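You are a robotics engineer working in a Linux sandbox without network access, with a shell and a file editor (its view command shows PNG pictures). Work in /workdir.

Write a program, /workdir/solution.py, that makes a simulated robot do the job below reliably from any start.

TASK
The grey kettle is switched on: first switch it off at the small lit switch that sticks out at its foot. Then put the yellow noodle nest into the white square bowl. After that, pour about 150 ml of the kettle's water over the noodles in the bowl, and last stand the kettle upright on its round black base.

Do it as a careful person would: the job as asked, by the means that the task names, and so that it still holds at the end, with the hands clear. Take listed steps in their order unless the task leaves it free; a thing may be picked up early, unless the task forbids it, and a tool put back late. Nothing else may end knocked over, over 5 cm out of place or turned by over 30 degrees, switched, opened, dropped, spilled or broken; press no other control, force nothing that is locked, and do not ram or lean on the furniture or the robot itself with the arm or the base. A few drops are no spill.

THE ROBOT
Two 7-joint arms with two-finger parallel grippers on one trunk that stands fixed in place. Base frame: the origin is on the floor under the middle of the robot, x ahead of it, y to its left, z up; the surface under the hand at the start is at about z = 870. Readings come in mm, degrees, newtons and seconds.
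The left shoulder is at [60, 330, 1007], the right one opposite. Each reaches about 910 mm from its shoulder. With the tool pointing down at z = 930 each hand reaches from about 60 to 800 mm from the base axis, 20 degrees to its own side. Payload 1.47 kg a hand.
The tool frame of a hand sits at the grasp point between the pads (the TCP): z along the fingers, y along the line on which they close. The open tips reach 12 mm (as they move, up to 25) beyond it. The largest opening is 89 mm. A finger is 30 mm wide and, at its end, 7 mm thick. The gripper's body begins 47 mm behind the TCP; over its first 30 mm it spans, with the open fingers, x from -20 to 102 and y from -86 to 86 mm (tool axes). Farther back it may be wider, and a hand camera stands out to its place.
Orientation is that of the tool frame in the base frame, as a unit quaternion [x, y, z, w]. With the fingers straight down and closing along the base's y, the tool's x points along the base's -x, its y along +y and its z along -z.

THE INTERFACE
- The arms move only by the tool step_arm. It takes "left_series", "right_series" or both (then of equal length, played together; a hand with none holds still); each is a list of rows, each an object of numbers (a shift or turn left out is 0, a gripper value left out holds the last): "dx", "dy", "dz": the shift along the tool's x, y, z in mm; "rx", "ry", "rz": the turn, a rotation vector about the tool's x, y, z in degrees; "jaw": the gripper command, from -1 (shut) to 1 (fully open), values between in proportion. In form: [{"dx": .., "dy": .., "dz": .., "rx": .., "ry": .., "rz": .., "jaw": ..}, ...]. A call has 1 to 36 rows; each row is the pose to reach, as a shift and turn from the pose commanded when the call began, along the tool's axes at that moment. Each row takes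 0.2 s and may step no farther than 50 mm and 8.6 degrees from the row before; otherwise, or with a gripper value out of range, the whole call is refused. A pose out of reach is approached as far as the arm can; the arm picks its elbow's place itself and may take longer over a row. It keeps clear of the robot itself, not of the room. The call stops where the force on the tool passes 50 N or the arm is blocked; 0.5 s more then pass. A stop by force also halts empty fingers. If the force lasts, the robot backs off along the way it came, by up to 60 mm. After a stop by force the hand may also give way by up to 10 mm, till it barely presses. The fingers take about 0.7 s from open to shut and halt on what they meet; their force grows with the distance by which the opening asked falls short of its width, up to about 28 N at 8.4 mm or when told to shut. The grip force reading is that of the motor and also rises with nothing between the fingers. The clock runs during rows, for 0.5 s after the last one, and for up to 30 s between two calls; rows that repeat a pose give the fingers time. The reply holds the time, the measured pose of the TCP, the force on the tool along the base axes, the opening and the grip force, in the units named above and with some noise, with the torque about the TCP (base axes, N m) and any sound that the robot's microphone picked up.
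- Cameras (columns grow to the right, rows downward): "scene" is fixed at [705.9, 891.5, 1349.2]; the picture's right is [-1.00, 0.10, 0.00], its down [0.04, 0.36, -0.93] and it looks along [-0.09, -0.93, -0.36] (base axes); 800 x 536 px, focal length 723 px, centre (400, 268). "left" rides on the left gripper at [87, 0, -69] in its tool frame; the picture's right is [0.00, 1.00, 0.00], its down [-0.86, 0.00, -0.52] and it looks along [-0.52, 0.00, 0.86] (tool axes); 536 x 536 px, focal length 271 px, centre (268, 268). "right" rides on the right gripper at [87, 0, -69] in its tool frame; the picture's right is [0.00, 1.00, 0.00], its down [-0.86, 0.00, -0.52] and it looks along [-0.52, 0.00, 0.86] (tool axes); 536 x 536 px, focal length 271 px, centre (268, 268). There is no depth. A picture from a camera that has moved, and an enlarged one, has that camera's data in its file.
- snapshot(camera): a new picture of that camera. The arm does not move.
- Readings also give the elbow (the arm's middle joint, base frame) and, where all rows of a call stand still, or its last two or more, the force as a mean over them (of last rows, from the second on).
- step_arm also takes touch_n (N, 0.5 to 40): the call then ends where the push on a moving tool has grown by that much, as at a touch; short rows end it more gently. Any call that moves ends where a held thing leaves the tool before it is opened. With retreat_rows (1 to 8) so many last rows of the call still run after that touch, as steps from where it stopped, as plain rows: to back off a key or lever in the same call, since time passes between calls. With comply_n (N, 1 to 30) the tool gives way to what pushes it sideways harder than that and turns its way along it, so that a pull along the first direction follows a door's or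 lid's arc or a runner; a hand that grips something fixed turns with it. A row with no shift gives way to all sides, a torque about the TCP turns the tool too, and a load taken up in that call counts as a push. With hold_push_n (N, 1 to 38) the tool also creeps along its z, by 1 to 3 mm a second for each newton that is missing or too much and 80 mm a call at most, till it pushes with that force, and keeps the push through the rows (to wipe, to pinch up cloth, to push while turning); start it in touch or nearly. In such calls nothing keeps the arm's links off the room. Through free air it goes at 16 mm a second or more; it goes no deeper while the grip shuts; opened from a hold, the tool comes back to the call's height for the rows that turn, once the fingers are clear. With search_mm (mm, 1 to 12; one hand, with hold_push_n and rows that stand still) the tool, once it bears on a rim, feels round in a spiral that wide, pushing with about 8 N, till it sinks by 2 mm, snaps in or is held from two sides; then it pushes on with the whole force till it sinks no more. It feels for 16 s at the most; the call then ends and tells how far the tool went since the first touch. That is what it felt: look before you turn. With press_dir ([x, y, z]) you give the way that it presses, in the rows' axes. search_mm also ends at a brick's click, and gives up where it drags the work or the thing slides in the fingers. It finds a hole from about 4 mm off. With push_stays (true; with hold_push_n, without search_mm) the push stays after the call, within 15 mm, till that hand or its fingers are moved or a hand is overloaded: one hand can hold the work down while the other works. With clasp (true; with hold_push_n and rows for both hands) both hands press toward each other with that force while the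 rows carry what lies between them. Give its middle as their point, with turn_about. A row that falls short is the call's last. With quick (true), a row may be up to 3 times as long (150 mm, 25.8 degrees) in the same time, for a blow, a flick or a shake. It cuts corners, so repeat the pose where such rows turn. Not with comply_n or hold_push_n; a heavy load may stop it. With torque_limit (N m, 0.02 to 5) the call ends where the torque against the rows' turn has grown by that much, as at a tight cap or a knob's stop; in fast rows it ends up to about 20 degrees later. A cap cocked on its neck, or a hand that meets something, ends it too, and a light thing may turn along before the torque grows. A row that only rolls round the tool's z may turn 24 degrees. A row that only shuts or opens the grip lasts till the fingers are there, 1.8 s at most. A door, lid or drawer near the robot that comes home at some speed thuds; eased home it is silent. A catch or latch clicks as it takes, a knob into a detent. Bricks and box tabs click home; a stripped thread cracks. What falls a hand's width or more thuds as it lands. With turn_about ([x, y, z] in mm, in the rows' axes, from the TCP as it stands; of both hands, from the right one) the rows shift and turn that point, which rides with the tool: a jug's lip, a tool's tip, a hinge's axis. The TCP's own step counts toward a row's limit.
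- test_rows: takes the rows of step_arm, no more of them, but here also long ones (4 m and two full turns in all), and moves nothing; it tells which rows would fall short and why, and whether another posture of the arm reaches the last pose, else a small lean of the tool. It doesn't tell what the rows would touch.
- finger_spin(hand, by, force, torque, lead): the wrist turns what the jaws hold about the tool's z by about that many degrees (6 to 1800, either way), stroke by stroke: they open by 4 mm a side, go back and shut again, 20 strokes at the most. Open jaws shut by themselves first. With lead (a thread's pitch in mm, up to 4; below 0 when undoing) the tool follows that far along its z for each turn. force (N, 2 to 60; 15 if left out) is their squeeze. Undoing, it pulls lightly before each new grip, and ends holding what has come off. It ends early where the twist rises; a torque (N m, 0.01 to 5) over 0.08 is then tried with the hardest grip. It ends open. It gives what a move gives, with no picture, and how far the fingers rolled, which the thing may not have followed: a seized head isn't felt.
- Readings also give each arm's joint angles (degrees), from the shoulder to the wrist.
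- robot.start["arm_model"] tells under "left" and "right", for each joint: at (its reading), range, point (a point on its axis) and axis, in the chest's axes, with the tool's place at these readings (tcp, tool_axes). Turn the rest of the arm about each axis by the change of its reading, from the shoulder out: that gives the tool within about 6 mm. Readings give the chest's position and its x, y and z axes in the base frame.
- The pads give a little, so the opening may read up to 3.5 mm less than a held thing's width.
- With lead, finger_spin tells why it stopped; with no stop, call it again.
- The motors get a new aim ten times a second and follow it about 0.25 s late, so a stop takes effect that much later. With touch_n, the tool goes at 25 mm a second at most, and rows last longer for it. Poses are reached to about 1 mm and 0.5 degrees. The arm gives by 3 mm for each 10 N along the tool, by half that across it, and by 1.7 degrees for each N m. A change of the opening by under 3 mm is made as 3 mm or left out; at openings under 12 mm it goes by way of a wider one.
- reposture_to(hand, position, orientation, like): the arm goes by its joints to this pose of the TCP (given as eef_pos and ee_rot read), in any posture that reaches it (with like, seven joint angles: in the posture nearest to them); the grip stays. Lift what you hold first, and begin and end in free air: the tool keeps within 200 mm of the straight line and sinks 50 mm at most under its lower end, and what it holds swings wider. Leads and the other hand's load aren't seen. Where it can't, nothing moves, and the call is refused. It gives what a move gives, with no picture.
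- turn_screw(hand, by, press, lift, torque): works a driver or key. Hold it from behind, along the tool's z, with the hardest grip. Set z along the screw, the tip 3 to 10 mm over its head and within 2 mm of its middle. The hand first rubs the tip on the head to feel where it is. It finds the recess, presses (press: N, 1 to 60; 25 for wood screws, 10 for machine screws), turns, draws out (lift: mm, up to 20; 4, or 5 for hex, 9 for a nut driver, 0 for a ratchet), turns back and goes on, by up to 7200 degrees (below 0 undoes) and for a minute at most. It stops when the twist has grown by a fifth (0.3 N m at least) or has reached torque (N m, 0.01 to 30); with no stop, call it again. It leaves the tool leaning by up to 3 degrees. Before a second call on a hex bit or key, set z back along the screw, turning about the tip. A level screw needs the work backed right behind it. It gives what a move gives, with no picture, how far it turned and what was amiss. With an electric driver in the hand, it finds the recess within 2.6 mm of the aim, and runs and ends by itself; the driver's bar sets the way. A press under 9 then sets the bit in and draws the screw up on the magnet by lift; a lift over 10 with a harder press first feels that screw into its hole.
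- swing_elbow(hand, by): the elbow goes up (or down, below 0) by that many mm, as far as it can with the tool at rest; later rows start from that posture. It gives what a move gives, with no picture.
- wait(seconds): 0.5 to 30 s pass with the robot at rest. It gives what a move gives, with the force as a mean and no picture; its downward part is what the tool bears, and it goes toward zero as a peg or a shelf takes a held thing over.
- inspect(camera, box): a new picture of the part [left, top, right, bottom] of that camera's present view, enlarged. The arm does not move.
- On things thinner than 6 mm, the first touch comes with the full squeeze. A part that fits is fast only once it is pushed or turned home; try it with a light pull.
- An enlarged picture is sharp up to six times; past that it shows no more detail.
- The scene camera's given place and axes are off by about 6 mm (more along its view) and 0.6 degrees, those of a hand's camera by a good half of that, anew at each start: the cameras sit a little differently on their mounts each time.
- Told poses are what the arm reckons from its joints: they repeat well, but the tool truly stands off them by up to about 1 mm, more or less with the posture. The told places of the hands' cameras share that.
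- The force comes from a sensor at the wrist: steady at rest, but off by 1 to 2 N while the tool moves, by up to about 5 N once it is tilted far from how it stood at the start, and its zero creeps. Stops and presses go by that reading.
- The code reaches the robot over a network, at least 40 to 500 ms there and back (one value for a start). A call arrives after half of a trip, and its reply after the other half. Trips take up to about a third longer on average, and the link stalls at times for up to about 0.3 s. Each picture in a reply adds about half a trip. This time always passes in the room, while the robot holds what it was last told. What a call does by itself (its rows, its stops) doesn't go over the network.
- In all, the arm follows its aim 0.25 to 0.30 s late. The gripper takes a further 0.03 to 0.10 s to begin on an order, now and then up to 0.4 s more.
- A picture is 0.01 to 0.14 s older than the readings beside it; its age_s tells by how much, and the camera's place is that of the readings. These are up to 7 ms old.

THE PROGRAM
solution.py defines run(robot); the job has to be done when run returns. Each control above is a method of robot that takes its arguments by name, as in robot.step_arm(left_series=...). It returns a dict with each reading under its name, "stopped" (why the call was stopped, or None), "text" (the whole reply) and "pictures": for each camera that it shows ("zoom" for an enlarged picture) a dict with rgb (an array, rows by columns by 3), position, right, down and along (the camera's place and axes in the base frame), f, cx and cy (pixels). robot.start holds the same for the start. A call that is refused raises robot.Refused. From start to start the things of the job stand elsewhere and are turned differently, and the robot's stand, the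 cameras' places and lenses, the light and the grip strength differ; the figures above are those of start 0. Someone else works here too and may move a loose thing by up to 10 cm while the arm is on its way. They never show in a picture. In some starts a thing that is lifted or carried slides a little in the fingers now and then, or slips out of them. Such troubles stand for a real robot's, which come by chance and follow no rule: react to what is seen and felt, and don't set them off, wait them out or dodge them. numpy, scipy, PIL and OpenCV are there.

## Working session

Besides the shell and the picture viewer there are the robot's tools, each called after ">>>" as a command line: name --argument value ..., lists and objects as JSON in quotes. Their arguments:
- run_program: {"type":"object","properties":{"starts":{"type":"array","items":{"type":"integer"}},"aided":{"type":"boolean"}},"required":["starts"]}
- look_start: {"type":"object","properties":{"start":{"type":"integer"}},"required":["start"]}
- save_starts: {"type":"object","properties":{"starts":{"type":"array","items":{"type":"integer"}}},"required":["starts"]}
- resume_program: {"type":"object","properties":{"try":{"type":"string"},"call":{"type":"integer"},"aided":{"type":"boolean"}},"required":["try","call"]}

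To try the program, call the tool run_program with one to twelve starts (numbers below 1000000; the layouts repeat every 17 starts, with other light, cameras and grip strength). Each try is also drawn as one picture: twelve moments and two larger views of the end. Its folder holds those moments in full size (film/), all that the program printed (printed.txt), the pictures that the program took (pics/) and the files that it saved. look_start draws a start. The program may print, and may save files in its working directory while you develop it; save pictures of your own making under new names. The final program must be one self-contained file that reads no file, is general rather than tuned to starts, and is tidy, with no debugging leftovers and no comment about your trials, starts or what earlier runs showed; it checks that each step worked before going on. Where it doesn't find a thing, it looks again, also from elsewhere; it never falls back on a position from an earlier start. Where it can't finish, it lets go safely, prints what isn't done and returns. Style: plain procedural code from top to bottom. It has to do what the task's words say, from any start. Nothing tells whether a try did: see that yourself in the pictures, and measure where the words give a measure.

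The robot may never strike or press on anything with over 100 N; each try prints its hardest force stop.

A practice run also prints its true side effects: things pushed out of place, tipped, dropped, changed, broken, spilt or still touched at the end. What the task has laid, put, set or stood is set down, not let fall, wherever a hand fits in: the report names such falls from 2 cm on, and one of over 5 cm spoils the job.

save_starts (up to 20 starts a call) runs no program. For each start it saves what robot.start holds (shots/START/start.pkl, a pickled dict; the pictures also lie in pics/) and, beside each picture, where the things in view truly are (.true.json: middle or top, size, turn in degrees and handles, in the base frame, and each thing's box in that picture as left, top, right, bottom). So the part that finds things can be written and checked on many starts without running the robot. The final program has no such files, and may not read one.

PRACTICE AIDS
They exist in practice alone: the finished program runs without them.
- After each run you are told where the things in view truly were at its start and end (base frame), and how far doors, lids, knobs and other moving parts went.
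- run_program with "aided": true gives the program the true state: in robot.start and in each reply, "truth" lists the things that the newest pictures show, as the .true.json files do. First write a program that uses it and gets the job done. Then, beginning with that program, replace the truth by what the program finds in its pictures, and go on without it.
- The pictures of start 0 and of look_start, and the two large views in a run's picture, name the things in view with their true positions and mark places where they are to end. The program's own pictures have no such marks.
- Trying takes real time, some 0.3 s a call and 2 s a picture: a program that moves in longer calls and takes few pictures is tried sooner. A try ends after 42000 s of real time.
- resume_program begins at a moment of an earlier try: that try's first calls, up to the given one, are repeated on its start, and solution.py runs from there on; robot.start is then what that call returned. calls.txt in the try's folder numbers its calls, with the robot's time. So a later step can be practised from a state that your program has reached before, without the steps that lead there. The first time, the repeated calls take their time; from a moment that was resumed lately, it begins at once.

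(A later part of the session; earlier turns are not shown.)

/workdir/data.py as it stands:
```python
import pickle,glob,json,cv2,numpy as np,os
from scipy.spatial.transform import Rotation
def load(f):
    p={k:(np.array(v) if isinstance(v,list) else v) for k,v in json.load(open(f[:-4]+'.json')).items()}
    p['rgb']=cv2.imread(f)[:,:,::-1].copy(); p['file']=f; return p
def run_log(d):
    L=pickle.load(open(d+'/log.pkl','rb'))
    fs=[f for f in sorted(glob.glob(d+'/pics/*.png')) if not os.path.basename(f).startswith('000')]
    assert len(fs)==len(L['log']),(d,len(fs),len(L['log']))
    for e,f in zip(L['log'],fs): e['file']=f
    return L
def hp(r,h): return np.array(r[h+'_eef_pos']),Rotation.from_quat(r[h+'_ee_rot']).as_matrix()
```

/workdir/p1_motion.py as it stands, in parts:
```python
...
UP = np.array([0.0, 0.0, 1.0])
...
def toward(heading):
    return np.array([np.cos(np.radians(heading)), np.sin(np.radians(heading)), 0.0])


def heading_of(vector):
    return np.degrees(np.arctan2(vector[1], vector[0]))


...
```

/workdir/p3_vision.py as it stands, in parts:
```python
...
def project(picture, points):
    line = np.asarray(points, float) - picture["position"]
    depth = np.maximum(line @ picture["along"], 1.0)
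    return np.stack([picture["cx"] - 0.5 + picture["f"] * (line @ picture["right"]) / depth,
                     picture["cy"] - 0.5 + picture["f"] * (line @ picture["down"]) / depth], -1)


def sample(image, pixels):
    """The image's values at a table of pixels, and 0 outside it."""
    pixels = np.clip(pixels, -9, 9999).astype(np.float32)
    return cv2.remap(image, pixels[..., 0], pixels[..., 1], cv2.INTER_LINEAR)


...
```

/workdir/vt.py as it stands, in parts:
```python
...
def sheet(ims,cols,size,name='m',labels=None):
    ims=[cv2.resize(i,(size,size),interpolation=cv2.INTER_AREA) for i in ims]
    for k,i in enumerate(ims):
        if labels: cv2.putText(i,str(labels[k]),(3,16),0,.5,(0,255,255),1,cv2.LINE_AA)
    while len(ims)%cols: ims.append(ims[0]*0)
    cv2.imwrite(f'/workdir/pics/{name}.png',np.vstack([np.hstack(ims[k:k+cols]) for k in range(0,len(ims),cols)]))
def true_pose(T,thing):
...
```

```bash
cd /workdir; for s in 51 52 54 72 57 58 76 62 64 65 67; do echo "== $s $(grep -h VARIANT runs/024_start$s/dev.txt)"; grep -h "^WATER" runs/024_start$s/dev.txt | cut -c7-; done
```

```text
== 51 VARIANT ('S', 15, 15)
pre t 147.3 tilt 68.6 67.1 seen 0 nest 889.0 0 lip [10. -3. 33.] F -14.5
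step t 149.5 tilt 71.3 70.0 seen 0 nest 889.0 0 lip [ 8. -3. 25.] F -14.6
step t 151.7 tilt 74.5 73.0 seen 0 nest 889.0 0 lip [10. -4. 18.] F -14.5
step t 154.6 tilt 77.5 76.0 seen 165 nest 889.0 0 lip [ 9. -2. 18.] F -14.5
step t 156.9 tilt 80.5 79.0 seen 41 nest 892.0 8 lip [11. -3. 18.] F -14.6
hold t 158.9 tilt 80.5 78.9 seen 111 nest 893.0 1 lip [ 9. -4. 18.] F -14.1
hold t 161.0 tilt 80.5 78.9 seen 70 nest 896.0 1 lip [ 9. -3. 18.] F -13.8
back t 164.7 tilt 55.7 53.7 seen 93 nest 898.0 5 lip [12. -3. 77.] F -13.5
calm t 164.7 tilt 54.9 53.7 seen 89 nest 897.0 3 lip [12. -2. 77.] F -13.5
calm t 175.5 tilt 0.5 1.3 seen 114 nest 898.0 0 lip [ 14.  -5. 234.] F -13.6
== 52 VARIANT ('F', 15, 15)
pre t 142.1 tilt 68.3 67.9 seen 0 nest 889.0 0 lip [12. -1. 32.] F -12.0
ramp t 146.2 tilt 80.7 79.9 seen 68 nest 890.0 3 lip [11. -1. 17.] F -11.0
hold t 148.0 tilt 80.9 79.9 seen 86 nest 896.0 5 lip [11. -1. 17.] F -10.6
hold t 149.8 tilt 80.9 79.9 seen 105 nest 899.0 1 lip [11. -1. 17.] F -10.4
hold t 151.6 tilt 80.9 79.9 seen 121 nest 900.0 4 lip [11. -1. 17.] F -10.5
back t 155.3 tilt 55.4 54.5 seen 129 nest 901.0 2 lip [13. -1. 74.] F -10.1
calm t 155.3 tilt 55.4 54.2 seen 123 nest 902.0 3 lip [12. -1. 74.] F -10.1
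calm t 166.0 tilt 0.2 0.4 seen 146 nest 902.0 0 lip [ 12.   3. 241.] F -10.2
== 54 VARIANT ('S', -5, 15)
pre t 124.9 tilt 68.1 67.4 seen 0 nest 889.0 0 lip [ 8.  1. 36.] F -12.3
step t 126.4 tilt 71.6 70.9 seen 0 nest 889.0 0 lip [ 8.  0. 25.] F -12.5
step t 127.9 tilt 74.6 73.9 seen 0 nest 889.0 0 lip [ 9.  2. 17.] F -12.6
step t 129.4 tilt 77.6 76.7 seen 0 nest 889.0 0 lip [ 7.  1. 14.] F -12.4
step t 130.8 tilt 80.6 79.8 seen 34 nest 889.0 0 lip [ 8.  1. 11.] F -11.8
hold t 132.1 tilt 80.5 79.8 seen 48 nest 894.0 0 lip [ 8.  1. 11.] F -11.5
hold t 133.4 tilt 80.5 79.8 seen 86 nest 896.0 1 lip [ 8.  1. 11.] F -11.2
back t 136.5 tilt 55.4 54.8 seen 107 nest 899.0 1 lip [14. 10. 75.] F -11.1
calm t 136.5 tilt 55.3 54.5 seen 107 nest 899.0 0 lip [13. 10. 76.] F -11.1
calm t 146.3 tilt 0.2 0.2 seen 107 nest 899.0 0 lip [ 14.   1. 240.] F -10.9
== 72 VARIANT ('F', -5, 15)
pre t 119.2 tilt 67.9 68.1 seen 0 nest 889.0 0 lip [40. 68. 35.] F -13.4
ramp t 122.1 tilt 80.7 79.8 seen 0 nest 889.0 0 lip [32. 54. 14.] F -12.5
hold t 123.3 tilt 80.7 79.8 seen 71 nest 889.0 0 lip [32. 55. 14.] F -12.3
hold t 124.6 tilt 80.7 79.9 seen 57 nest 894.0 1 lip [32. 54. 14.] F -12.1
hold t 125.9 tilt 80.7 79.8 seen 68 nest 895.0 1 lip [32. 54. 14.] F -11.9
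back t 129.1 tilt 55.3 55.0 seen 118 nest 896.0 0 lip [34. 52. 69.] F -12.3
calm t 129.1 tilt 55.3 55.3 seen 107 nest 896.0 0 lip [34. 53. 68.] F -12.3
calm t 138.7 tilt 0.1 9.7 seen None nest 896.0 0 lip [ 26.  64. 217.] F -12.3
== 57 VARIANT ('S', 15, 32)
pre t 169.4 tilt 68.7 67.9 seen 0 nest 889.0 0 lip [31. -2. 31.] F -12.5
step t 171.3 tilt 71.5 70.7 seen 0 nest 889.0 0 lip [30. -1. 24.] F -12.9
step t 173.2 tilt 74.3 73.5 seen 0 nest 889.0 0 lip [29. -1. 22.] F -13.1
step t 175.1 tilt 77.4 77.0 seen 0 nest 889.0 0 lip [31.  1. 20.] F -12.6
step t 177.3 tilt 80.8 79.7 seen 42 nest 890.0 1 lip [29. -4. 18.] F -12.2
hold t 179.0 tilt 80.8 79.7 seen 45 nest 896.0 2 lip [29. -4. 19.] F -11.9
hold t 180.7 tilt 80.8 79.8 seen 89 nest 899.0 6 lip [30. -4. 18.] F -11.7
back t 184.1 tilt 55.2 54.3 seen 146 nest 898.0 1 lip [32. -4. 74.] F -12.1
calm t 184.1 tilt 55.2 54.3 seen 143 nest 899.0 0 lip [31. -4. 73.] F -12.1
calm t 194.7 tilt 0.4 0.8 seen 132 nest 900.0 0 lip [ 33.  -2. 236.] F -11.2
== 58 VARIANT ('F', 15, 32)
pre t 144.7 tilt 68.3 67.9 seen 0 nest 889.0 0 lip [34.  0. 30.] F -16.3
ramp t 147.5 tilt 80.6 79.9 seen 0 nest 893.0 9 lip [34. -2. 17.] F -15.5
hold t 148.8 tilt 80.9 80.1 seen 82 nest 892.0 6 lip [35. -1. 17.] F -15.2
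hold t 150.2 tilt 80.8 80.3 seen 104 nest 897.0 8 lip [36. -0. 17.] F -15.0
hold t 151.5 tilt 80.9 80.2 seen 125 nest 899.0 7 lip [36. -1. 17.] F -14.8
back t 154.5 tilt 55.2 54.6 seen 146 nest 899.0 0 lip [36. -2. 69.] F -14.6
calm t 154.5 tilt 55.2 54.1 seen 143 nest 900.0 0 lip [35. -2. 71.] F -14.6
calm t 163.5 tilt 0.1 0.7 seen 143 nest 900.0 0 lip [ 33.  -2. 231.] F -13.9
== 76 VARIANT ('S', -5, 32)
pre t 133.7 tilt 68.6 67.9 seen 0 nest 889.0 0 lip [41.  0. 29.] F -13.0
step t 136.0 tilt 71.5 71.0 seen 0 nest 889.0 0 lip [43.  1. 19.] F -13.1
step t 137.5 tilt 74.6 74.0 seen 0 nest 889.0 0 lip [42.  1. 17.] F -13.0
step t 139.0 tilt 77.8 76.9 seen 0 nest 895.0 13 lip [42.  0. 17.] F -12.6
step t 140.4 tilt 80.1 79.2 seen 0 nest 895.0 165 lip [41.  0. 18.] F -12.7
hold t 141.8 tilt 80.2 79.5 seen 71 nest 892.0 172 lip [43.  0. 17.] F -12.2
hold t 143.1 tilt 80.1 79.4 seen 0 nest 896.0 176 lip [42.  0. 17.] F -12.2
back t 146.2 tilt 55.6 54.6 seen 0 nest 897.0 177 lip [43. -1. 69.] F -12.4
calm t 146.2 tilt 55.6 54.5 seen 0 nest 897.0 179 lip [42. -1. 69.] F -12.4
calm t 155.1 tilt 0.3 0.3 seen 111 nest 897.0 180 lip [ 38.   0. 230.] F -11.8
== 62 VARIANT ('S', 15, -5)
pre t 126.2 tilt 68.3 67.9 seen 0 nest 889.0 0 lip [-11.  -4.  32.] F -12.6
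step t 128.4 tilt 71.5 71.0 seen 0 nest 889.0 0 lip [-11.  -1.  25.] F -12.5
step t 130.0 tilt 74.7 73.8 seen 0 nest 889.0 0 lip [-12.  -4.  22.] F -11.8
step t 131.4 tilt 77.2 76.5 seen 0 nest 902.0 139 lip [-14.  -2.  18.] F -12.4
step t 132.7 tilt 80.7 80.0 seen 34 nest 891.0 178 lip [-13.  -2.  16.] F -11.5
hold t 134.0 tilt 80.7 80.0 seen 47 nest 894.0 167 lip [-13.  -2.  16.] F -11.6
hold t 135.2 tilt 80.7 80.0 seen 79 nest 896.0 177 lip [-13.  -2.  16.] F -11.5
back t 138.2 tilt 55.2 54.3 seen 125 nest 897.0 180 lip [-10.  -2.  74.] F -11.6
calm t 138.2 tilt 55.2 54.5 seen 125 nest 898.0 180 lip [-10.  -2.  74.] F -11.6
calm t 147.6 tilt 0.1 0.7 seen 118 nest 898.0 180 lip [ -7.  -1. 240.] F -11.8
== 64 VARIANT ('F', 15, -5)
pre t 126.7 tilt 68.3 67.5 seen 0 nest 889.0 0 lip [-6. -3. 36.] F -13.6
ramp t 130.0 tilt 80.3 79.3 seen 0 nest 891.0 4 lip [-7. -0. 17.] F -13.5
hold t 131.7 tilt 80.7 79.5 seen 57 nest 894.0 9 lip [-7. -1. 16.] F -13.1
hold t 133.4 tilt 80.5 79.5 seen 61 nest 898.0 2 lip [-7. -1. 16.] F -12.7
hold t 135.1 tilt 80.5 79.7 seen 129 nest 899.0 8 lip [-7. -1. 16.] F -12.6
back t 138.4 tilt 55.6 54.6 seen 129 nest 900.0 4 lip [-3. -1. 73.] F -12.1
calm t 138.4 tilt 55.6 54.3 seen 118 nest 900.0 2 lip [-3. -2. 74.] F -12.1
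calm t 149.1 tilt 0.2 0.4 seen 136 nest 900.0 0 lip [ -4.   1. 243.] F -12.1
== 65 VARIANT ('S', -5, -5)
pre t 125.0 tilt 68.2 68.0 seen 0 nest 889.0 0 lip [-8. -3. 33.] F -13.4
step t 126.5 tilt 71.6 71.0 seen 0 nest 889.0 0 lip [-8. -3. 26.] F -14.0
step t 128.9 tilt 74.7 74.0 seen 0 nest 889.0 0 lip [-8. -3. 23.] F -14.3
step t 130.6 tilt 77.4 76.8 seen 0 nest 889.0 0 lip [-9. -1. 18.] F -13.9
step t 132.1 tilt 80.6 80.0 seen 46 nest 889.0 0 lip [-9. -2. 16.] F -13.7
hold t 133.4 tilt 80.4 79.9 seen 39 nest 896.0 6 lip [-9. -2. 16.] F -13.3
hold t 134.8 tilt 80.4 79.9 seen 75 nest 897.0 5 lip [-9. -2. 16.] F -13.5
back t 137.9 tilt 55.7 55.0 seen 143 nest 898.0 0 lip [-6. -2. 72.] F -12.5
calm t 137.9 tilt 55.7 54.8 seen 134 nest 899.0 0 lip [-7. -2. 72.] F -12.5
calm t 147.9 tilt 0.0 0.4 seen 136 nest 899.0 0 lip [ -7.  -1. 232.] F -12.6
== 67 VARIANT ('F', -5, -5)
pre t 132.8 tilt 68.7 68.2 seen 0 nest 889.0 0 lip [ 3. -3. 28.] F -14.2
ramp t 136.0 tilt 80.2 79.2 seen 0 nest 889.0 0 lip [ 0. -4. 15.] F -13.8
hold t 137.5 tilt 80.2 79.4 seen 70 nest 889.0 0 lip [ 1. -5. 15.] F -13.3
hold t 139.1 tilt 80.2 79.5 seen 93 nest 895.0 1 lip [ 1. -5. 15.] F -13.1
hold t 140.6 tilt 80.2 79.5 seen 118 nest 897.0 1 lip [ 1. -4. 15.] F -13.1
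back t 143.9 tilt 55.6 55.1 seen 100 nest 899.0 2 lip [ 6.  6. 65.] F -12.5
calm t 143.9 tilt 55.6 54.5 seen 104 nest 898.0 2 lip [ 5.  8. 66.] F -12.5
calm t 154.2 tilt 0.4 3.4 seen 121 nest 899.0 2 lip [ -3.   7. 229.] F -12.2
```

```bash
cd /workdir && cat > w23.py <<'EOF'
exec(open('vt.py').read())
ims=[];lab=[]
for s in sys.argv[2:]:
    d=f'runs/{sys.argv[1]}_start{s}'
    L=run_log(d)['log']
    P=[e for e in L if 'puddles' in e['who'] and e['camera']=='left']
    v=[l for l in open(d+'/dev.txt') if l.startswith('VARIANT')]
    A,B=[cv2.GaussianBlur(cv2.imread(e['file']).astype(np.float32),(0,0),1.2) for e in (P[0],P[-1])]
    pa,pb=[{k:np.array(load(e['file'])[k],float) for k in("position","right","down","along","f","cx","cy")} for e in (P[0],P[-1])]
    c=true_pose(P[-1]['T'],'bowl')[0]; u=toward(heading_of(c-pb['position']))
    g=np.stack(np.meshgrid(np.linspace(-170,170,480),np.linspace(170,-170,480)),-1)
    pts=c+g[...,:1]*np.cross(u,UP)+g[...,1:]*u
    A,B=sample(A,project(pa,pts)),sample(B,project(pb,pts))
    D=np.log(B+10)-np.log(A+10); D-=np.median(D,axis=(0,1))
    t=D[...,2]-(D[...,0]+D[...,1])/2
    im=np.clip(128+D*500-t[...,None]*np.array([1500,0,-1500]),0,255).astype(np.uint8)
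    ims.append(im); lab.append(s+(v[0][7:-1] if v else ''))
sheet(ims,4,480,'m',lab)
EOF
python3 w23.py 024 51 52 54 72 57 58 76 62 64 65 67
```

```text
(no output)
```

View /workdir/pics/m.png

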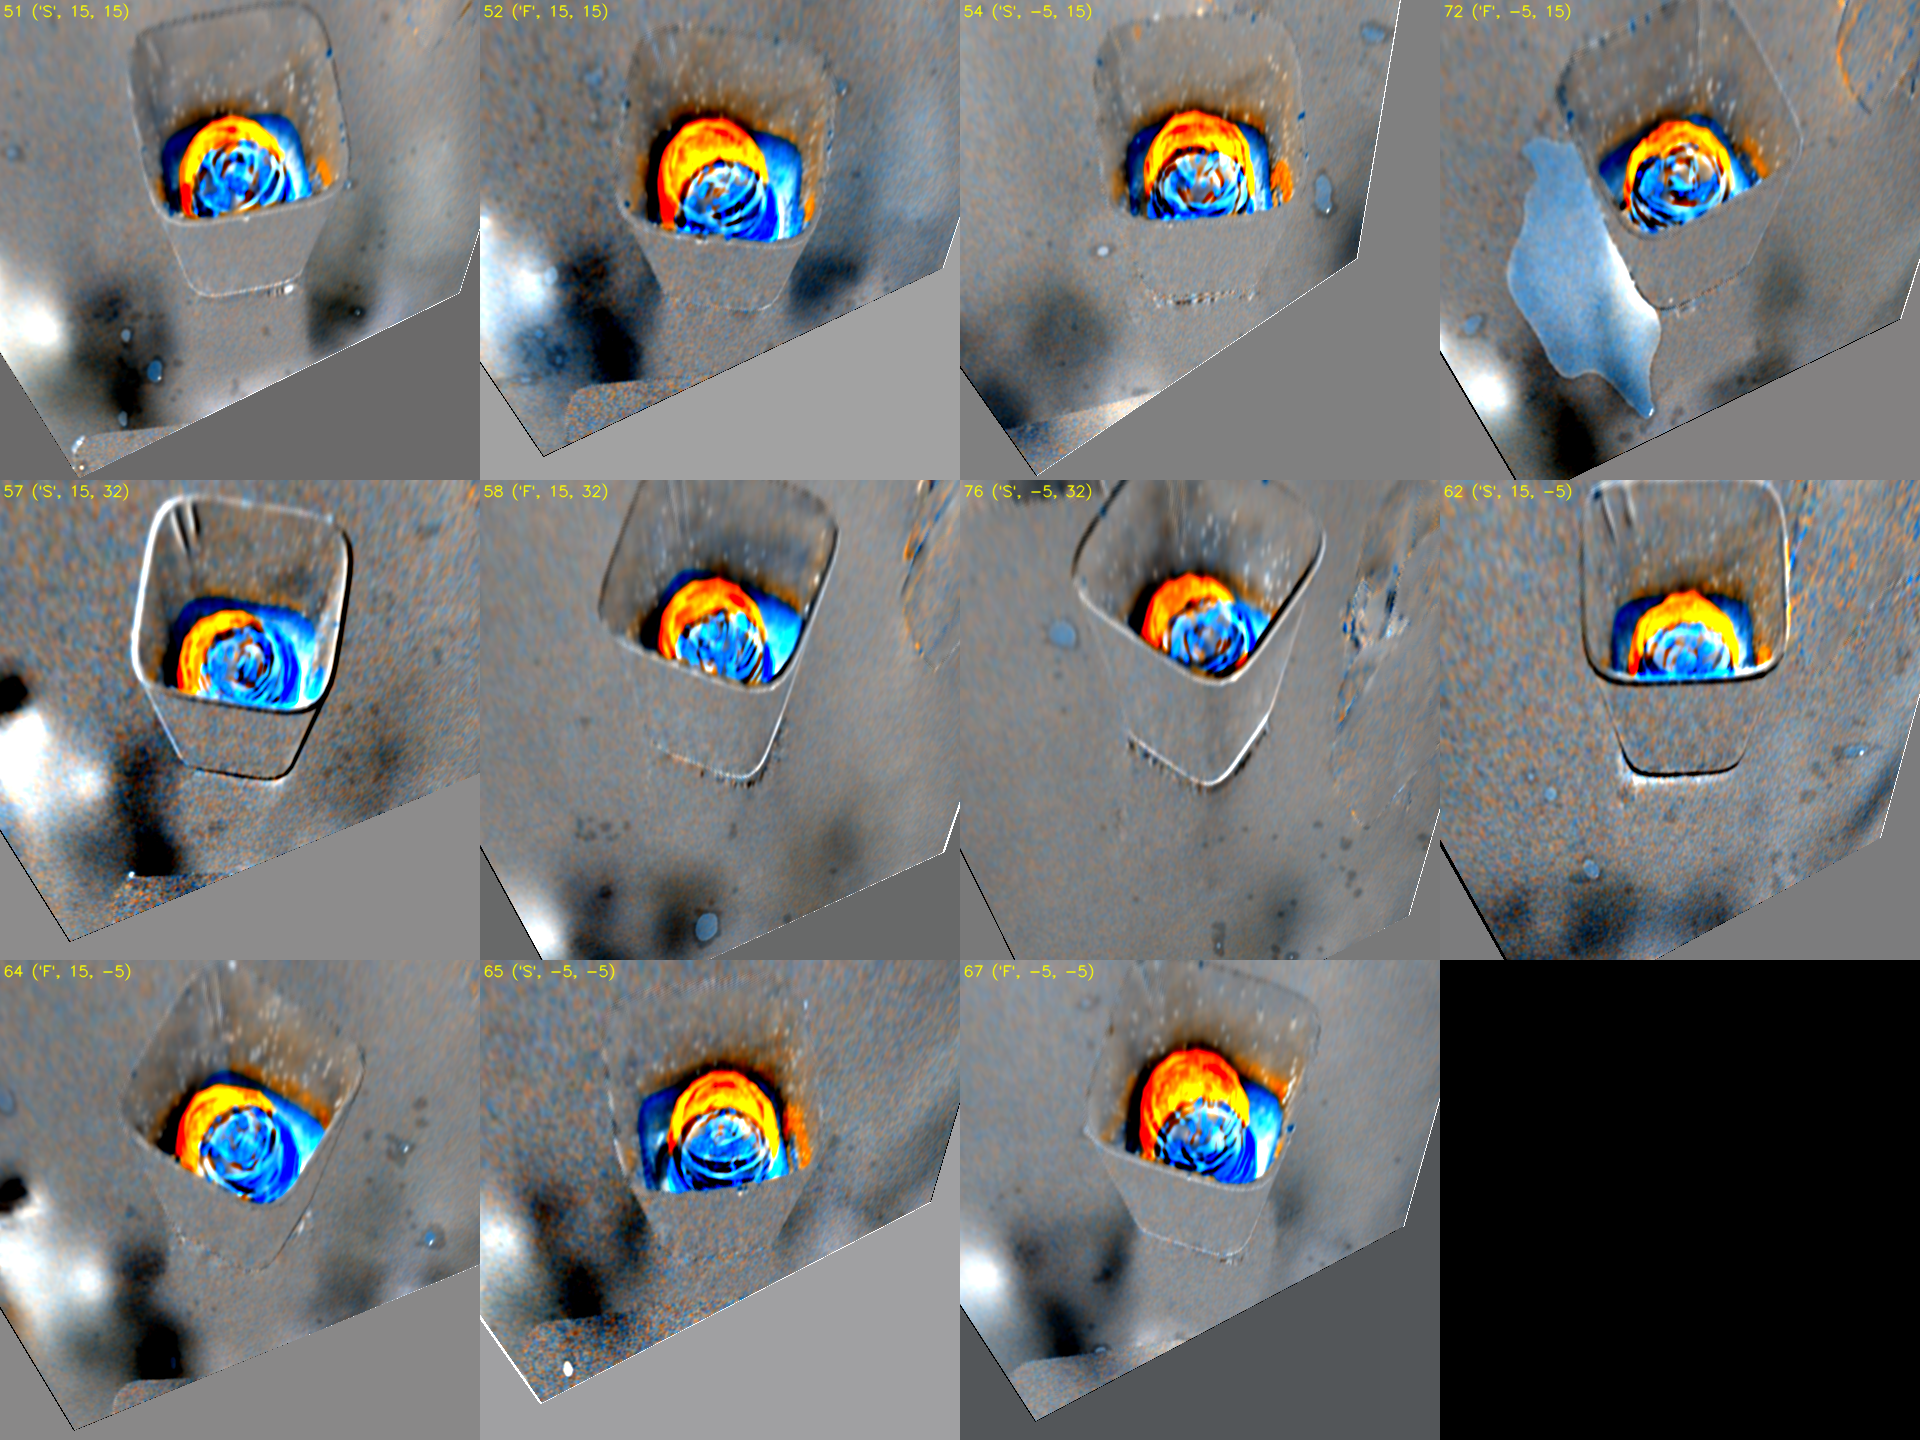

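```bash
cd /workdir && ls && wc -l p*.py && cat p4_task.py
```

```text
b.sh
bak
d.sh
data.py
dev.txt
dev_log.py
dev_truth.py
dims.py
e1.py
e2.py
e3.py
e4.py
e5.py
emu.py
kin.py
lay.py
lib.py
log.pkl
mock.py
mont.py
o1.txt
o2.txt
old_p3.py
old_p4.py
ortho.py
ov.py
p1_motion.py
p2_shapes.py
p3_vision.py
p4_task.py
pics
runs
scan.py
shots
solution.py
start0
sub.py
summ.py
summ2.py
t.py
t1.py
t2.py
t3.py
t4.py
t5.py
t6.py
t7.py
t8.py
t9.py
v_core.py
vol.py
vt.py
w1.py
w10.py
w11.py
w12.py
w13.py
w14.py
w15.pkl
w15.py
w16.py
w17.py
w18.py
w19.py
w2.py
w20.py
w21.py
w22.py
w23.py
w3.py
w4.py
w5.pkl
w5.py
w6.py
w7.py
w8.py
w9.py
x.py
x1.py
x2.py
x3.py
x4.py
x_dry.py
x_e1.py
x_pud.py
  292 p1_motion.py
   81 p2_shapes.py
  425 p3_vision.py
  512 p4_task.py
 1310 total


# ---------------------------------------------------------------- into the bowl

LEANS = (0, 8, 16, 24)  # of a hand that points down, where it would not reach upright


def over(point, z, heading, lean):
    return at_height(point, z), tool_axes(heading, 90 - lean)


def wrapped(angle):
    return (angle + 180) % 360 - 180


def plan_entry(hand, lean):
    """A heading that puts the fingers into two corners of the bowl, or None."""
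    bowl = state["bowl"]
    outward = heading_of(bowl[0] - shoulder(hand))
    corners = heading_of(bowl[1][:, 0]) + 45 + 90 * np.arange(4)
    for heading in sorted(corners, key=lambda heading: abs(wrapped(heading - outward)))[:3]:
        high, low = (over(bowl[0], z, heading, lean) for z in (RIM + 95, TABLE + 33))
        if (off_kettle(placed(low, hand_hull(66)), state["kettle"]) > 15
                and posture(hand, [aloft(hand, high), high, low]) is not None):
            return heading
    return None


def enter_bowl(hand, lean, gap=None):
    """Lower the fingers, with what they hold, into the bowl; tells whether they got there."""
    for _ in range(5):
        heading = plan_entry(hand, lean)
        if heading is None or not hover(hand, *(over(state["bowl"][0], z, heading, lean) for z in (RIM + 95, TABLE + 33)), gap=gap):
            return False
        if not stands_still("bowl", hand):
            continue
        move(hand, over(state["bowl"][0], RIM + 42, heading, lean), mm=14, gap=gap)
        if not stands_still("bowl", hand):
            continue
        move(hand, over(state["bowl"][0], RIM + 30, heading, lean), mm=8)
        feel(hand, over(state["bowl"][0], TABLE + 35, heading, lean), 5, 3)
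        if hand_pose(hand)[0][2] < TABLE + 48:
            return True
        rise_clear(hand)
        find("bowl", hand)
    return False


def rise_clear(hand):
    here = hand_pose(hand)
    if here[0][2] < RIM + 90:
        move(hand, (at_height(here[0], RIM + 95), here[1]), mm=16)


# ---------------------------------------------------------------- the switch

SWITCH_GAP, SWITCH_PITCH, SWITCH_TRAVEL = 42, 43, 11


def pinch_pose(turned=0.0):
    """The fingers on both sides of the switch's paddle, turned with it about its pivot and twisted a little ahead."""
    pivot, spin = np.array([-73.0, 0.0, 22.0]), turn([0, turned, 0])
    grip = (pivot + spin @ (np.array([-113.0, 0.0, 12.0]) - pivot),
            tool_axes(0, SWITCH_PITCH + turned + min(3, 0.75 * turned)))
    return compose(compose(state["kettle"], (np.zeros(3), turn(UP * (SWITCH_HEADING + 180)))), backed(grip, 11))


def backed(pose, mm):
    return pose[0] - pose[1][:, 2] * mm, pose[1]


def room_at_switch(bowl):
    return off_bowl(np.vstack([placed(backed(pinch_pose(), mm), hand_hull(SWITCH_GAP)) for mm in (0, 10, 20)]), bowl)


def way_from_switch():
    """The shortest shift of the bowl that leaves room for the hand at the switch."""
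    behind = heading_of(state["kettle"][1][:, 0]) + SWITCH_HEADING
    for shift in (toward(behind + side) * mm for mm in range(0, 300, 4) for side in (0, -25, 25, -50)):
        if room_at_switch(shifted(state["bowl"], shift)) > 14:
            return shift
    raise Failed("there is no room for the hand at the switch")


def slide_bowl(way):
    """Slide the bowl by way() with the fingers in two of its corners; gives how far it went."""
    hand, play = "right", 5
    lean = next((lean for lean in LEANS if plan_entry(hand, lean) is not None), None)
    if lean is None:
        raise Failed("the hand cannot reach into the bowl")
    if not enter_bowl(hand, lean, gap=66):
        return np.zeros(3)
    before, shift, inside = state["bowl"][0], way(), shifted(hand_pose(hand), UP * 3)
    push = shift + toward(heading_of(shift)) * play * np.any(shift)
    follow(hand, glide(inside, [shifted(inside, push), shifted(inside, shift)], 5, 3, ease=False), touch_n=10)
    rise_clear(hand)
    state["bowl"] = shifted(state["bowl"], shift)
    find("bowl", hand)
    return state["bowl"][0] - before


def switch_is_clear(picture):
    """Whether the picture shows the kettle where it was, and no bowl in the hand's way."""
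    old = state["kettle"]
    spot(picture, "bowl")
    return spot(picture, "kettle") and apart(old[0], state["kettle"][0]) < 12 and room_at_switch(state["bowl"]) > 4


def facing_switch():
    return shifted(backed(pinch_pose(), 115), UP * 40)


def flip_switch(hand):
    """Pinch the paddle and twist it up; lifting it alone would tip the kettle."""
    move(hand, backed(pinch_pose(), 75), mm=18, gap=SWITCH_GAP)
    picture = view(hand)
    if switch_is_clear(picture) and lamp_is_lit(picture):
        if follow(hand, glide(hand_pose(hand), [backed(pinch_pose(), 50), pinch_pose()], 5, 3, ease=False),
                  touch_n=4) and set_gap(hand, 0) > 20:
            offset = compose(hand_pose(hand), inverse(pinch_pose()))
            follow(hand, [compose(offset, pinch_pose(turned)) for turned in np.linspace(1, SWITCH_TRAVEL, 10)])
        set_gap(hand, SWITCH_GAP)
    move(hand, backed(hand_pose(hand), 50), facing_switch(), mm=15)


def switch_off():
    hand, slid = "right", np.zeros(3)
    find("bowl", hand, overlook(hand, "kettle"))
    for _ in range(10):
        if room_at_switch(state["bowl"]) < 7:
            slid += slide_bowl(way_from_switch)
            continue
        if not hover(hand, facing_switch(), pinch_pose(), pinch_pose(SWITCH_TRAVEL), gap=SWITCH_GAP):
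            raise Failed("the switch is out of reach")
        picture = view(hand)
        if not switch_is_clear(picture):
            find("bowl", hand, overlook(hand, "kettle"))
        elif lamp_is_lit(picture):
            flip_switch(hand)
        else:
            break
    else:
        raise Failed("the kettle's lamp stays lit")
    for _ in range(3):
        if np.linalg.norm(slid) > 10:
            slid += slide_bowl(lambda: -slid)


# ---------------------------------------------------------------- the nest

def plan_pick(tried, picture):
    """The hand, heading and lean with which the nest can be both taken and set into the bowl."""
    nest = state["nest"][0]

    def trouble(heading):
        hull = placed(over(nest, TABLE + 28, heading, 0), hand_hull(82))
        return (2 * (min(off_bowl(hull, state["bowl"]), off_kettle(hull, state["kettle"])) < 5)
                + sum(abs(wrapped(2 * (heading - old))) < 50 for old in tried)
                + (0 if picture is None else round(crowding(picture, nest, heading), 1)))

    def awkwardness(choice):
        return choice[1] + max(0, -SIDE[choice[0]] * nest[1] - 100) / 5

    for hand, lean in sorted([(hand, lean) for hand in SIDE for lean in LEANS], key=awkwardness):
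        if plan_entry(hand, lean) is None:
            continue
        for heading in sorted(heading_of(nest - shoulder(hand)) + np.array([0, 30, -30, 60, -60, 90, -90]), key=trouble):
            high, low = (over(nest, TABLE + height, heading, lean) for height in (140, 28))
            if posture(hand, [aloft(hand, high), high, low]) is not None:
                return hand, heading, lean
    raise Failed("no hand reaches both the nest and the bowl")


def reach_nest(tried):
    """Bring an open hand close over the nest; gives the hand, its heading and its lean."""
    picture = None
    for _ in range(6):
        hand, heading, lean = plan_pick(tried, picture)
        park("right" if hand == "left" else "left")
        if not hover(hand, *(over(state["nest"][0], TABLE + height, heading, lean) for height in (140, 28)), gap=82):
            continue
        set_gap(hand, 82)
        unseen, old, picture = picture is None, state["nest"], view(hand)
        if not spot(picture, "nest"):
            overlook(hand, "nest")
            picture = None
        elif not unseen and apart(old[0], state["nest"][0]) < 12:
            move(hand, over(state["nest"][0], TABLE + 70, heading, lean))
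            if stands_still("nest", hand):
                return hand, heading, lean
            move(hand, aloft(hand, hand_pose(hand)))
            picture = None
    raise Failed("the hand cannot get to the nest")


def grip_nest(hand, heading, lean):
    """Shut the fingers step by step, so as not to crush the nest; tells whether they hold it."""
    move(hand, over(state["nest"][0], TABLE + 58, heading, lean), mm=10)
    if feel(hand, over(state["nest"][0], TABLE + 28, heading, lean), 5, 5):
        settle(hand, shifted(hand_pose(hand), UP * 6))
    return hand_pose(hand)[0][2] < TABLE + 42 and any(set_gap(hand, gap) > gap + 1.5 for gap in range(59, 20, -6))


def bring_nest(hand, lean):
    """Set the gripped nest into the bowl, or else back where it lay. A nest that slips out stops the arm."""
    taken = hand_pose(hand)
    try:
        rise_clear(hand)
        if is_holding(hand) and enter_bowl(hand, lean):
            return
    except Failed:
        pass
    if is_holding(hand):
        rise_clear(hand)
        if not hover(hand, shifted(taken, UP * 110), taken):
            raise Failed("the nest can be set down neither in the bowl nor where it lay")
        feel(hand, taken, 5, 3)


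def nest_into_bowl():
    tried = []
    for _ in range(6):
        hand, heading, lean = reach_nest(tried)
        if grip_nest(hand, heading, lean):
            bring_nest(hand, lean)
        else:
            tried.append(heading)
        set_gap(hand, reading(hand, "finger_gap") + 6)
        state["nest"] = at_height(hand_pose(hand)[0], TABLE), np.eye(3)
        rise_clear(hand)
        set_gap(hand, 82)
        find("nest", hand)
        if apart(state["nest"][0], state["bowl"][0]) < 150:
            find("bowl", hand)
        if apart(state["nest"][0], state["bowl"][0]) < 30:
            park("left")
            return
    raise Failed("the nest could not be brought into the bowl")


# ---------------------------------------------------------------- the kettle

AMOUNT = 150.0   # ml
DRY_TILT = 55.0  # no water runs yet; the kettle is weighed here
LAST_TILT = 95.0
ML_PER_DEGREE = 22.0
STILL_RUNNING = 35.0


def hand_for(kettle):
    return compose(kettle, inverse(state["held"]))


def move_kettle(*goals, mm=10, degrees=2):
    """Take the held kettle through these poses; the arm's sag is taken out at the end."""
    move("right", *(hand_for(goal) for goal in goals), mm=mm, degrees=degrees)
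    settle("right", hand_for(goals[-1]))


def watch(headings=(110, 125, 140)):
    """Put the left hand's camera where it sees both the bowl and the base, out of the kettle's way."""
    middle = (state["bowl"][0] + state["base"][0]) / 2
    for heading in headings:
        if travel("left", camera_pose(at_height(middle + toward(heading) * 350, TABLE + 330), heading + 180, 14, 180)):
            return
    raise Failed("the left hand cannot watch the kettle")


def watched_still(thing):
    """Look at the thing with the left camera; tells whether it shows where it was."""
    old = state[thing]
    return spot(view("left"), thing) and apart(old[0], state[thing][0]) < 12


def watch_for(thing):
    """Find the thing with the left camera, from other places if need be."""
    for heading in (140, 125, 100, 110):
        if spot(view("left"), thing):
            return
        watch((heading, 125, 140))
    raise Failed(f"the {thing} is nowhere to be seen")


def handle_pose(pitch, back=0.0, up=0.0):
    """The hand at the handle from the side, one finger inside its loop."""
    return compose(state["kettle"], (HANDLE + [0, -back, up], turn([0, -HANDLE_SLANT, 0]) @ tool_axes(90, pitch)))


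def face_handle(hand):
    """Swing in front of the handle; gives the hand's pitch, flat enough for the arm to lift with a bent elbow."""
    def too_stretched(pitch):
        joints = posture(hand, [handle_pose(pitch)])
        return np.inf if joints is None else max(0, 60 - joints[3])

    for pitch in sorted((40, 35, 30, 26), key=too_stretched):
        if travel(hand, handle_pose(pitch, 150, 50), handle_pose(pitch, 70), handle_pose(pitch, -3, 30), gap=46):
            return pitch
    raise Failed("the kettle's handle is out of reach")


def take_kettle():
    hand = "right"
    for _ in range(4):
        overlook(hand, "kettle")
        state["base"] = at_height(state["kettle"][0], TABLE), np.eye(3)
        watch()
        pitch = face_handle(hand)
        set_gap(hand, 46)
        if not stands_still("kettle", hand):
            continue
        move(hand, handle_pose(pitch, 70))
        if not stands_still("kettle", hand):
            continue
        grip = handle_pose(pitch)
        move(hand, handle_pose(pitch, 45), mm=10)
        feel(hand, grip, 5, 8)
        if np.linalg.norm(hand_pose(hand)[0] - grip[0]) < 6 and 17 < set_gap(hand, 0) < 32:
            state.update(held=compose(inverse(hand_pose(hand)), state["kettle"]), gap=reading(hand, "finger_gap"))
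            move_kettle(shifted(state["kettle"], UP * 28), mm=4)
            if weigh(hand, 1) < 5:
                raise Failed("the kettle did not come up with the hand")
            check_grip()
            return
        leave_handle()
    raise Failed("the kettle's handle could not be gripped")


def leave_handle():
    state["kettle"] = kettle_now()
    state.pop("held", None)
    set_gap("right", 46)
    here = hand_pose("right")
    back = -toward(heading_of(here[1][:, 2]))
    move("right", shifted(here, back * 70), shifted(here, back * 150 + UP * 50), mm=12)


def pouring_pose(heading, tilt):
    """The kettle with its lip over the bowl, as low as it can be at this tilt."""
    axes = turn(UP * heading) @ turn([0, -tilt, 0])
    margin = 15 + max(0, 60 - tilt) / 2
    for z in np.arange(RIM + 15, RIM + 300):
        pose = at_height(state["bowl"][0] + toward(heading) * 15, z) - axes @ LIP, axes
        hull = placed(pose, kettle_hull())
        if min(off_bowl(hull, state["bowl"]), off_base(hull, state["base"]), hull[:, 2].min() - TABLE - 15) > margin:
            return pose


def plan_pour():
    """A heading of the handle at which the arm can do the whole tilt."""
    for offset in (0, -10, 10, -20, 20, -30):
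        heading = heading_of(state["bowl"][0] - shoulder("right")) - 110 + offset
        path = [hand_for(pouring_pose(heading, tilt)) for tilt in range(0, 91, 15)]
        path.insert(0, hand_for(raised(kettle_now())))
        if predict("right", reading("right", "joint angles"), path) is not None:
            return heading
    raise Failed("the arm cannot tilt the kettle over the bowl")


def tilt_path(heading, end):
    begin = tilt_of(kettle_now())
    return [pouring_pose(heading, tilt) for tilt in np.linspace(begin, end, int(abs(end - begin) / 5) + 2)[1:]]


def raised(kettle):
    """The kettle higher than the bowl's rim, and a little nearer to the arm so that it reaches."""
    rise = max(0, RIM + 20 - kettle[0][2])
    return shifted(kettle, UP * rise - toward(heading_of(kettle[0] - shoulder("right"))) * rise * 0.4)


def right_kettle():
    """Raise the kettle clear of the bowl, wherever that is now, and turn it upright."""
    now = kettle_now()
    if tilt_of(now) < 10:
        return
    heading, lip = heading_of(now[1][:, 1]) - 90, placed(now, LIP)
    path = []
    for tilt in np.linspace(tilt_of(now), 0, 7):
        axes = turn(UP * heading) @ turn([0, -tilt, 0])
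        lowest = (kettle_hull() @ axes.T)[:, 2].min()
        path.append((at_height(lip - axes @ LIP, RIM + 35 - lowest), axes))
    move_kettle(*path)


def bring_over_bowl():
    """Tilt the kettle over the bowl, short of pouring; gives the heading of its handle."""
    for _ in range(5):
        watch_for("bowl")
        heading = plan_pour()
        move_kettle(raised(kettle_now()), pouring_pose(heading, 0))
        check_grip()
        if watched_still("bowl"):
            move_kettle(*tilt_path(heading, DRY_TILT))
            check_grip()
            if watched_still("bowl"):
                move_kettle(pouring_pose(heading, DRY_TILT))
                return heading
            right_kettle()
        move_kettle(raised(shifted(state["kettle"], UP * 28)))
        watch_for("bowl")
        watch()
    raise Failed("the bowl does not stay in its place")


def tilt_on(heading, tilt):
    """Tilt in shrinking steps till the bowl holds nearly enough; gives the last tilt, or None if the bowl has left."""
    full, water = weigh("right", 1), 0.0
    while water < AMOUNT - STILL_RUNNING:
        step = np.clip((AMOUNT - water) / ML_PER_DEGREE / 2, 0.7, 3)
        if tilt + step > LAST_TILT:
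            raise Failed("the kettle gives too little water")
        if not follow("right", [hand_for(pouring_pose(heading, tilt + step * share)) for share in (0.35, 0.7, 1)]):
            raise Failed("the arm was stopped while it poured")
        tilt += step
        seen = water_in_bowl()
        if seen is None:
            return None
        water = max(water, seen)
    return tilt


def pour():
    heading = bring_over_bowl()
    tilt_on(heading, DRY_TILT)
    move_kettle(*tilt_path(heading, DRY_TILT), degrees=3)
    check_grip()
    move_kettle(*tilt_path(heading, 0))
    water_in_bowl()


def over_base(height):
    return at_height(state["base"][0], SEAT + height), turn(UP * heading_of(state["kettle"][1][:, 0]))


def line_up_kettle():
    """Bring the kettle just over its base, upright and centred."""
    watch_for("base")
    move_kettle(raised(over_base(28)))
    for height in (28, 14, 14, 14, 14):
        check_grip()
        if not watched_still("base"):
            move_kettle(raised(kettle_now()))
            watch_for("base")
            move_kettle(raised(over_base(28)))
        miss = compose(inverse(over_base(14)), kettle_now())
        if np.linalg.norm(miss[0]) < 3 and tilt_of(miss) < 2:
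            return
        move_kettle(over_base(height), mm=5)


def release_kettle():
    """Lower the kettle till the base bears it, and let go."""
    feel("right", hand_for(over_base(-12)), 2, 9)
    leave_handle()


def return_kettle():
    for _ in range(3):
        if "held" not in state:
            take_kettle()
        line_up_kettle()
        release_kettle()
        state["kettle"] = over_base(0)
        if spot(view("left"), "kettle") and apart(state["kettle"][0], state["base"][0]) < 9:
            return
    raise Failed("the kettle does not sit in its base")


# ---------------------------------------------------------------- the job

def attempt(step, *arguments):
    """Tells whether the step was finished."""
    try:
        step(*arguments)
    except (Failed, state["robot"].Refused) as trouble:
        print(f"Stopped: {trouble}.")
        return False
    return True


def put_kettle_back():
    """Stand a kettle that is still in the hand where its base was last seen."""
    right_kettle()
    if apart(kettle_now()[0], state["base"][0]) > 10:
        move_kettle(raised(kettle_now()), raised(over_base(28)), over_base(14))
    release_kettle()


def clear_hand(hand):
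    """Set down what the hand still holds, and take the hand out of the way."""
    if hand == "right" and "held" in state:
        put_kettle_back()
    elif is_holding(hand):
        feel(hand, (at_height(hand_pose(hand)[0], TABLE + 28), hand_pose(hand)[1]), 5, 3)
        set_gap(hand, reading(hand, "finger_gap") + 8)
    park(hand)


def run(robot):
    state.update(robot=robot, readings=robot.start, model=robot.start["arm_model"],
                 chest=np.array(robot.start["chest position"]), mount={})
    survey()
    undone = []
    for name, step in (("switch the kettle off", switch_off), ("put the nest into the bowl", nest_into_bowl),
                       ("lift the kettle", take_kettle), ("pour the water", pour)):
        if undone or not attempt(step):
            undone.append(name)
    if "held" in state and not (attempt(right_kettle) and attempt(return_kettle)):
        undone.append("make sure that the kettle stands on its base")
    for hand in ("right", "left"):
        if not attempt(clear_hand, hand):
            undone.append(f"clear the {hand} hand")
    print(f"Not done: {', '.join(undone)}." if undone else "Done.")
```

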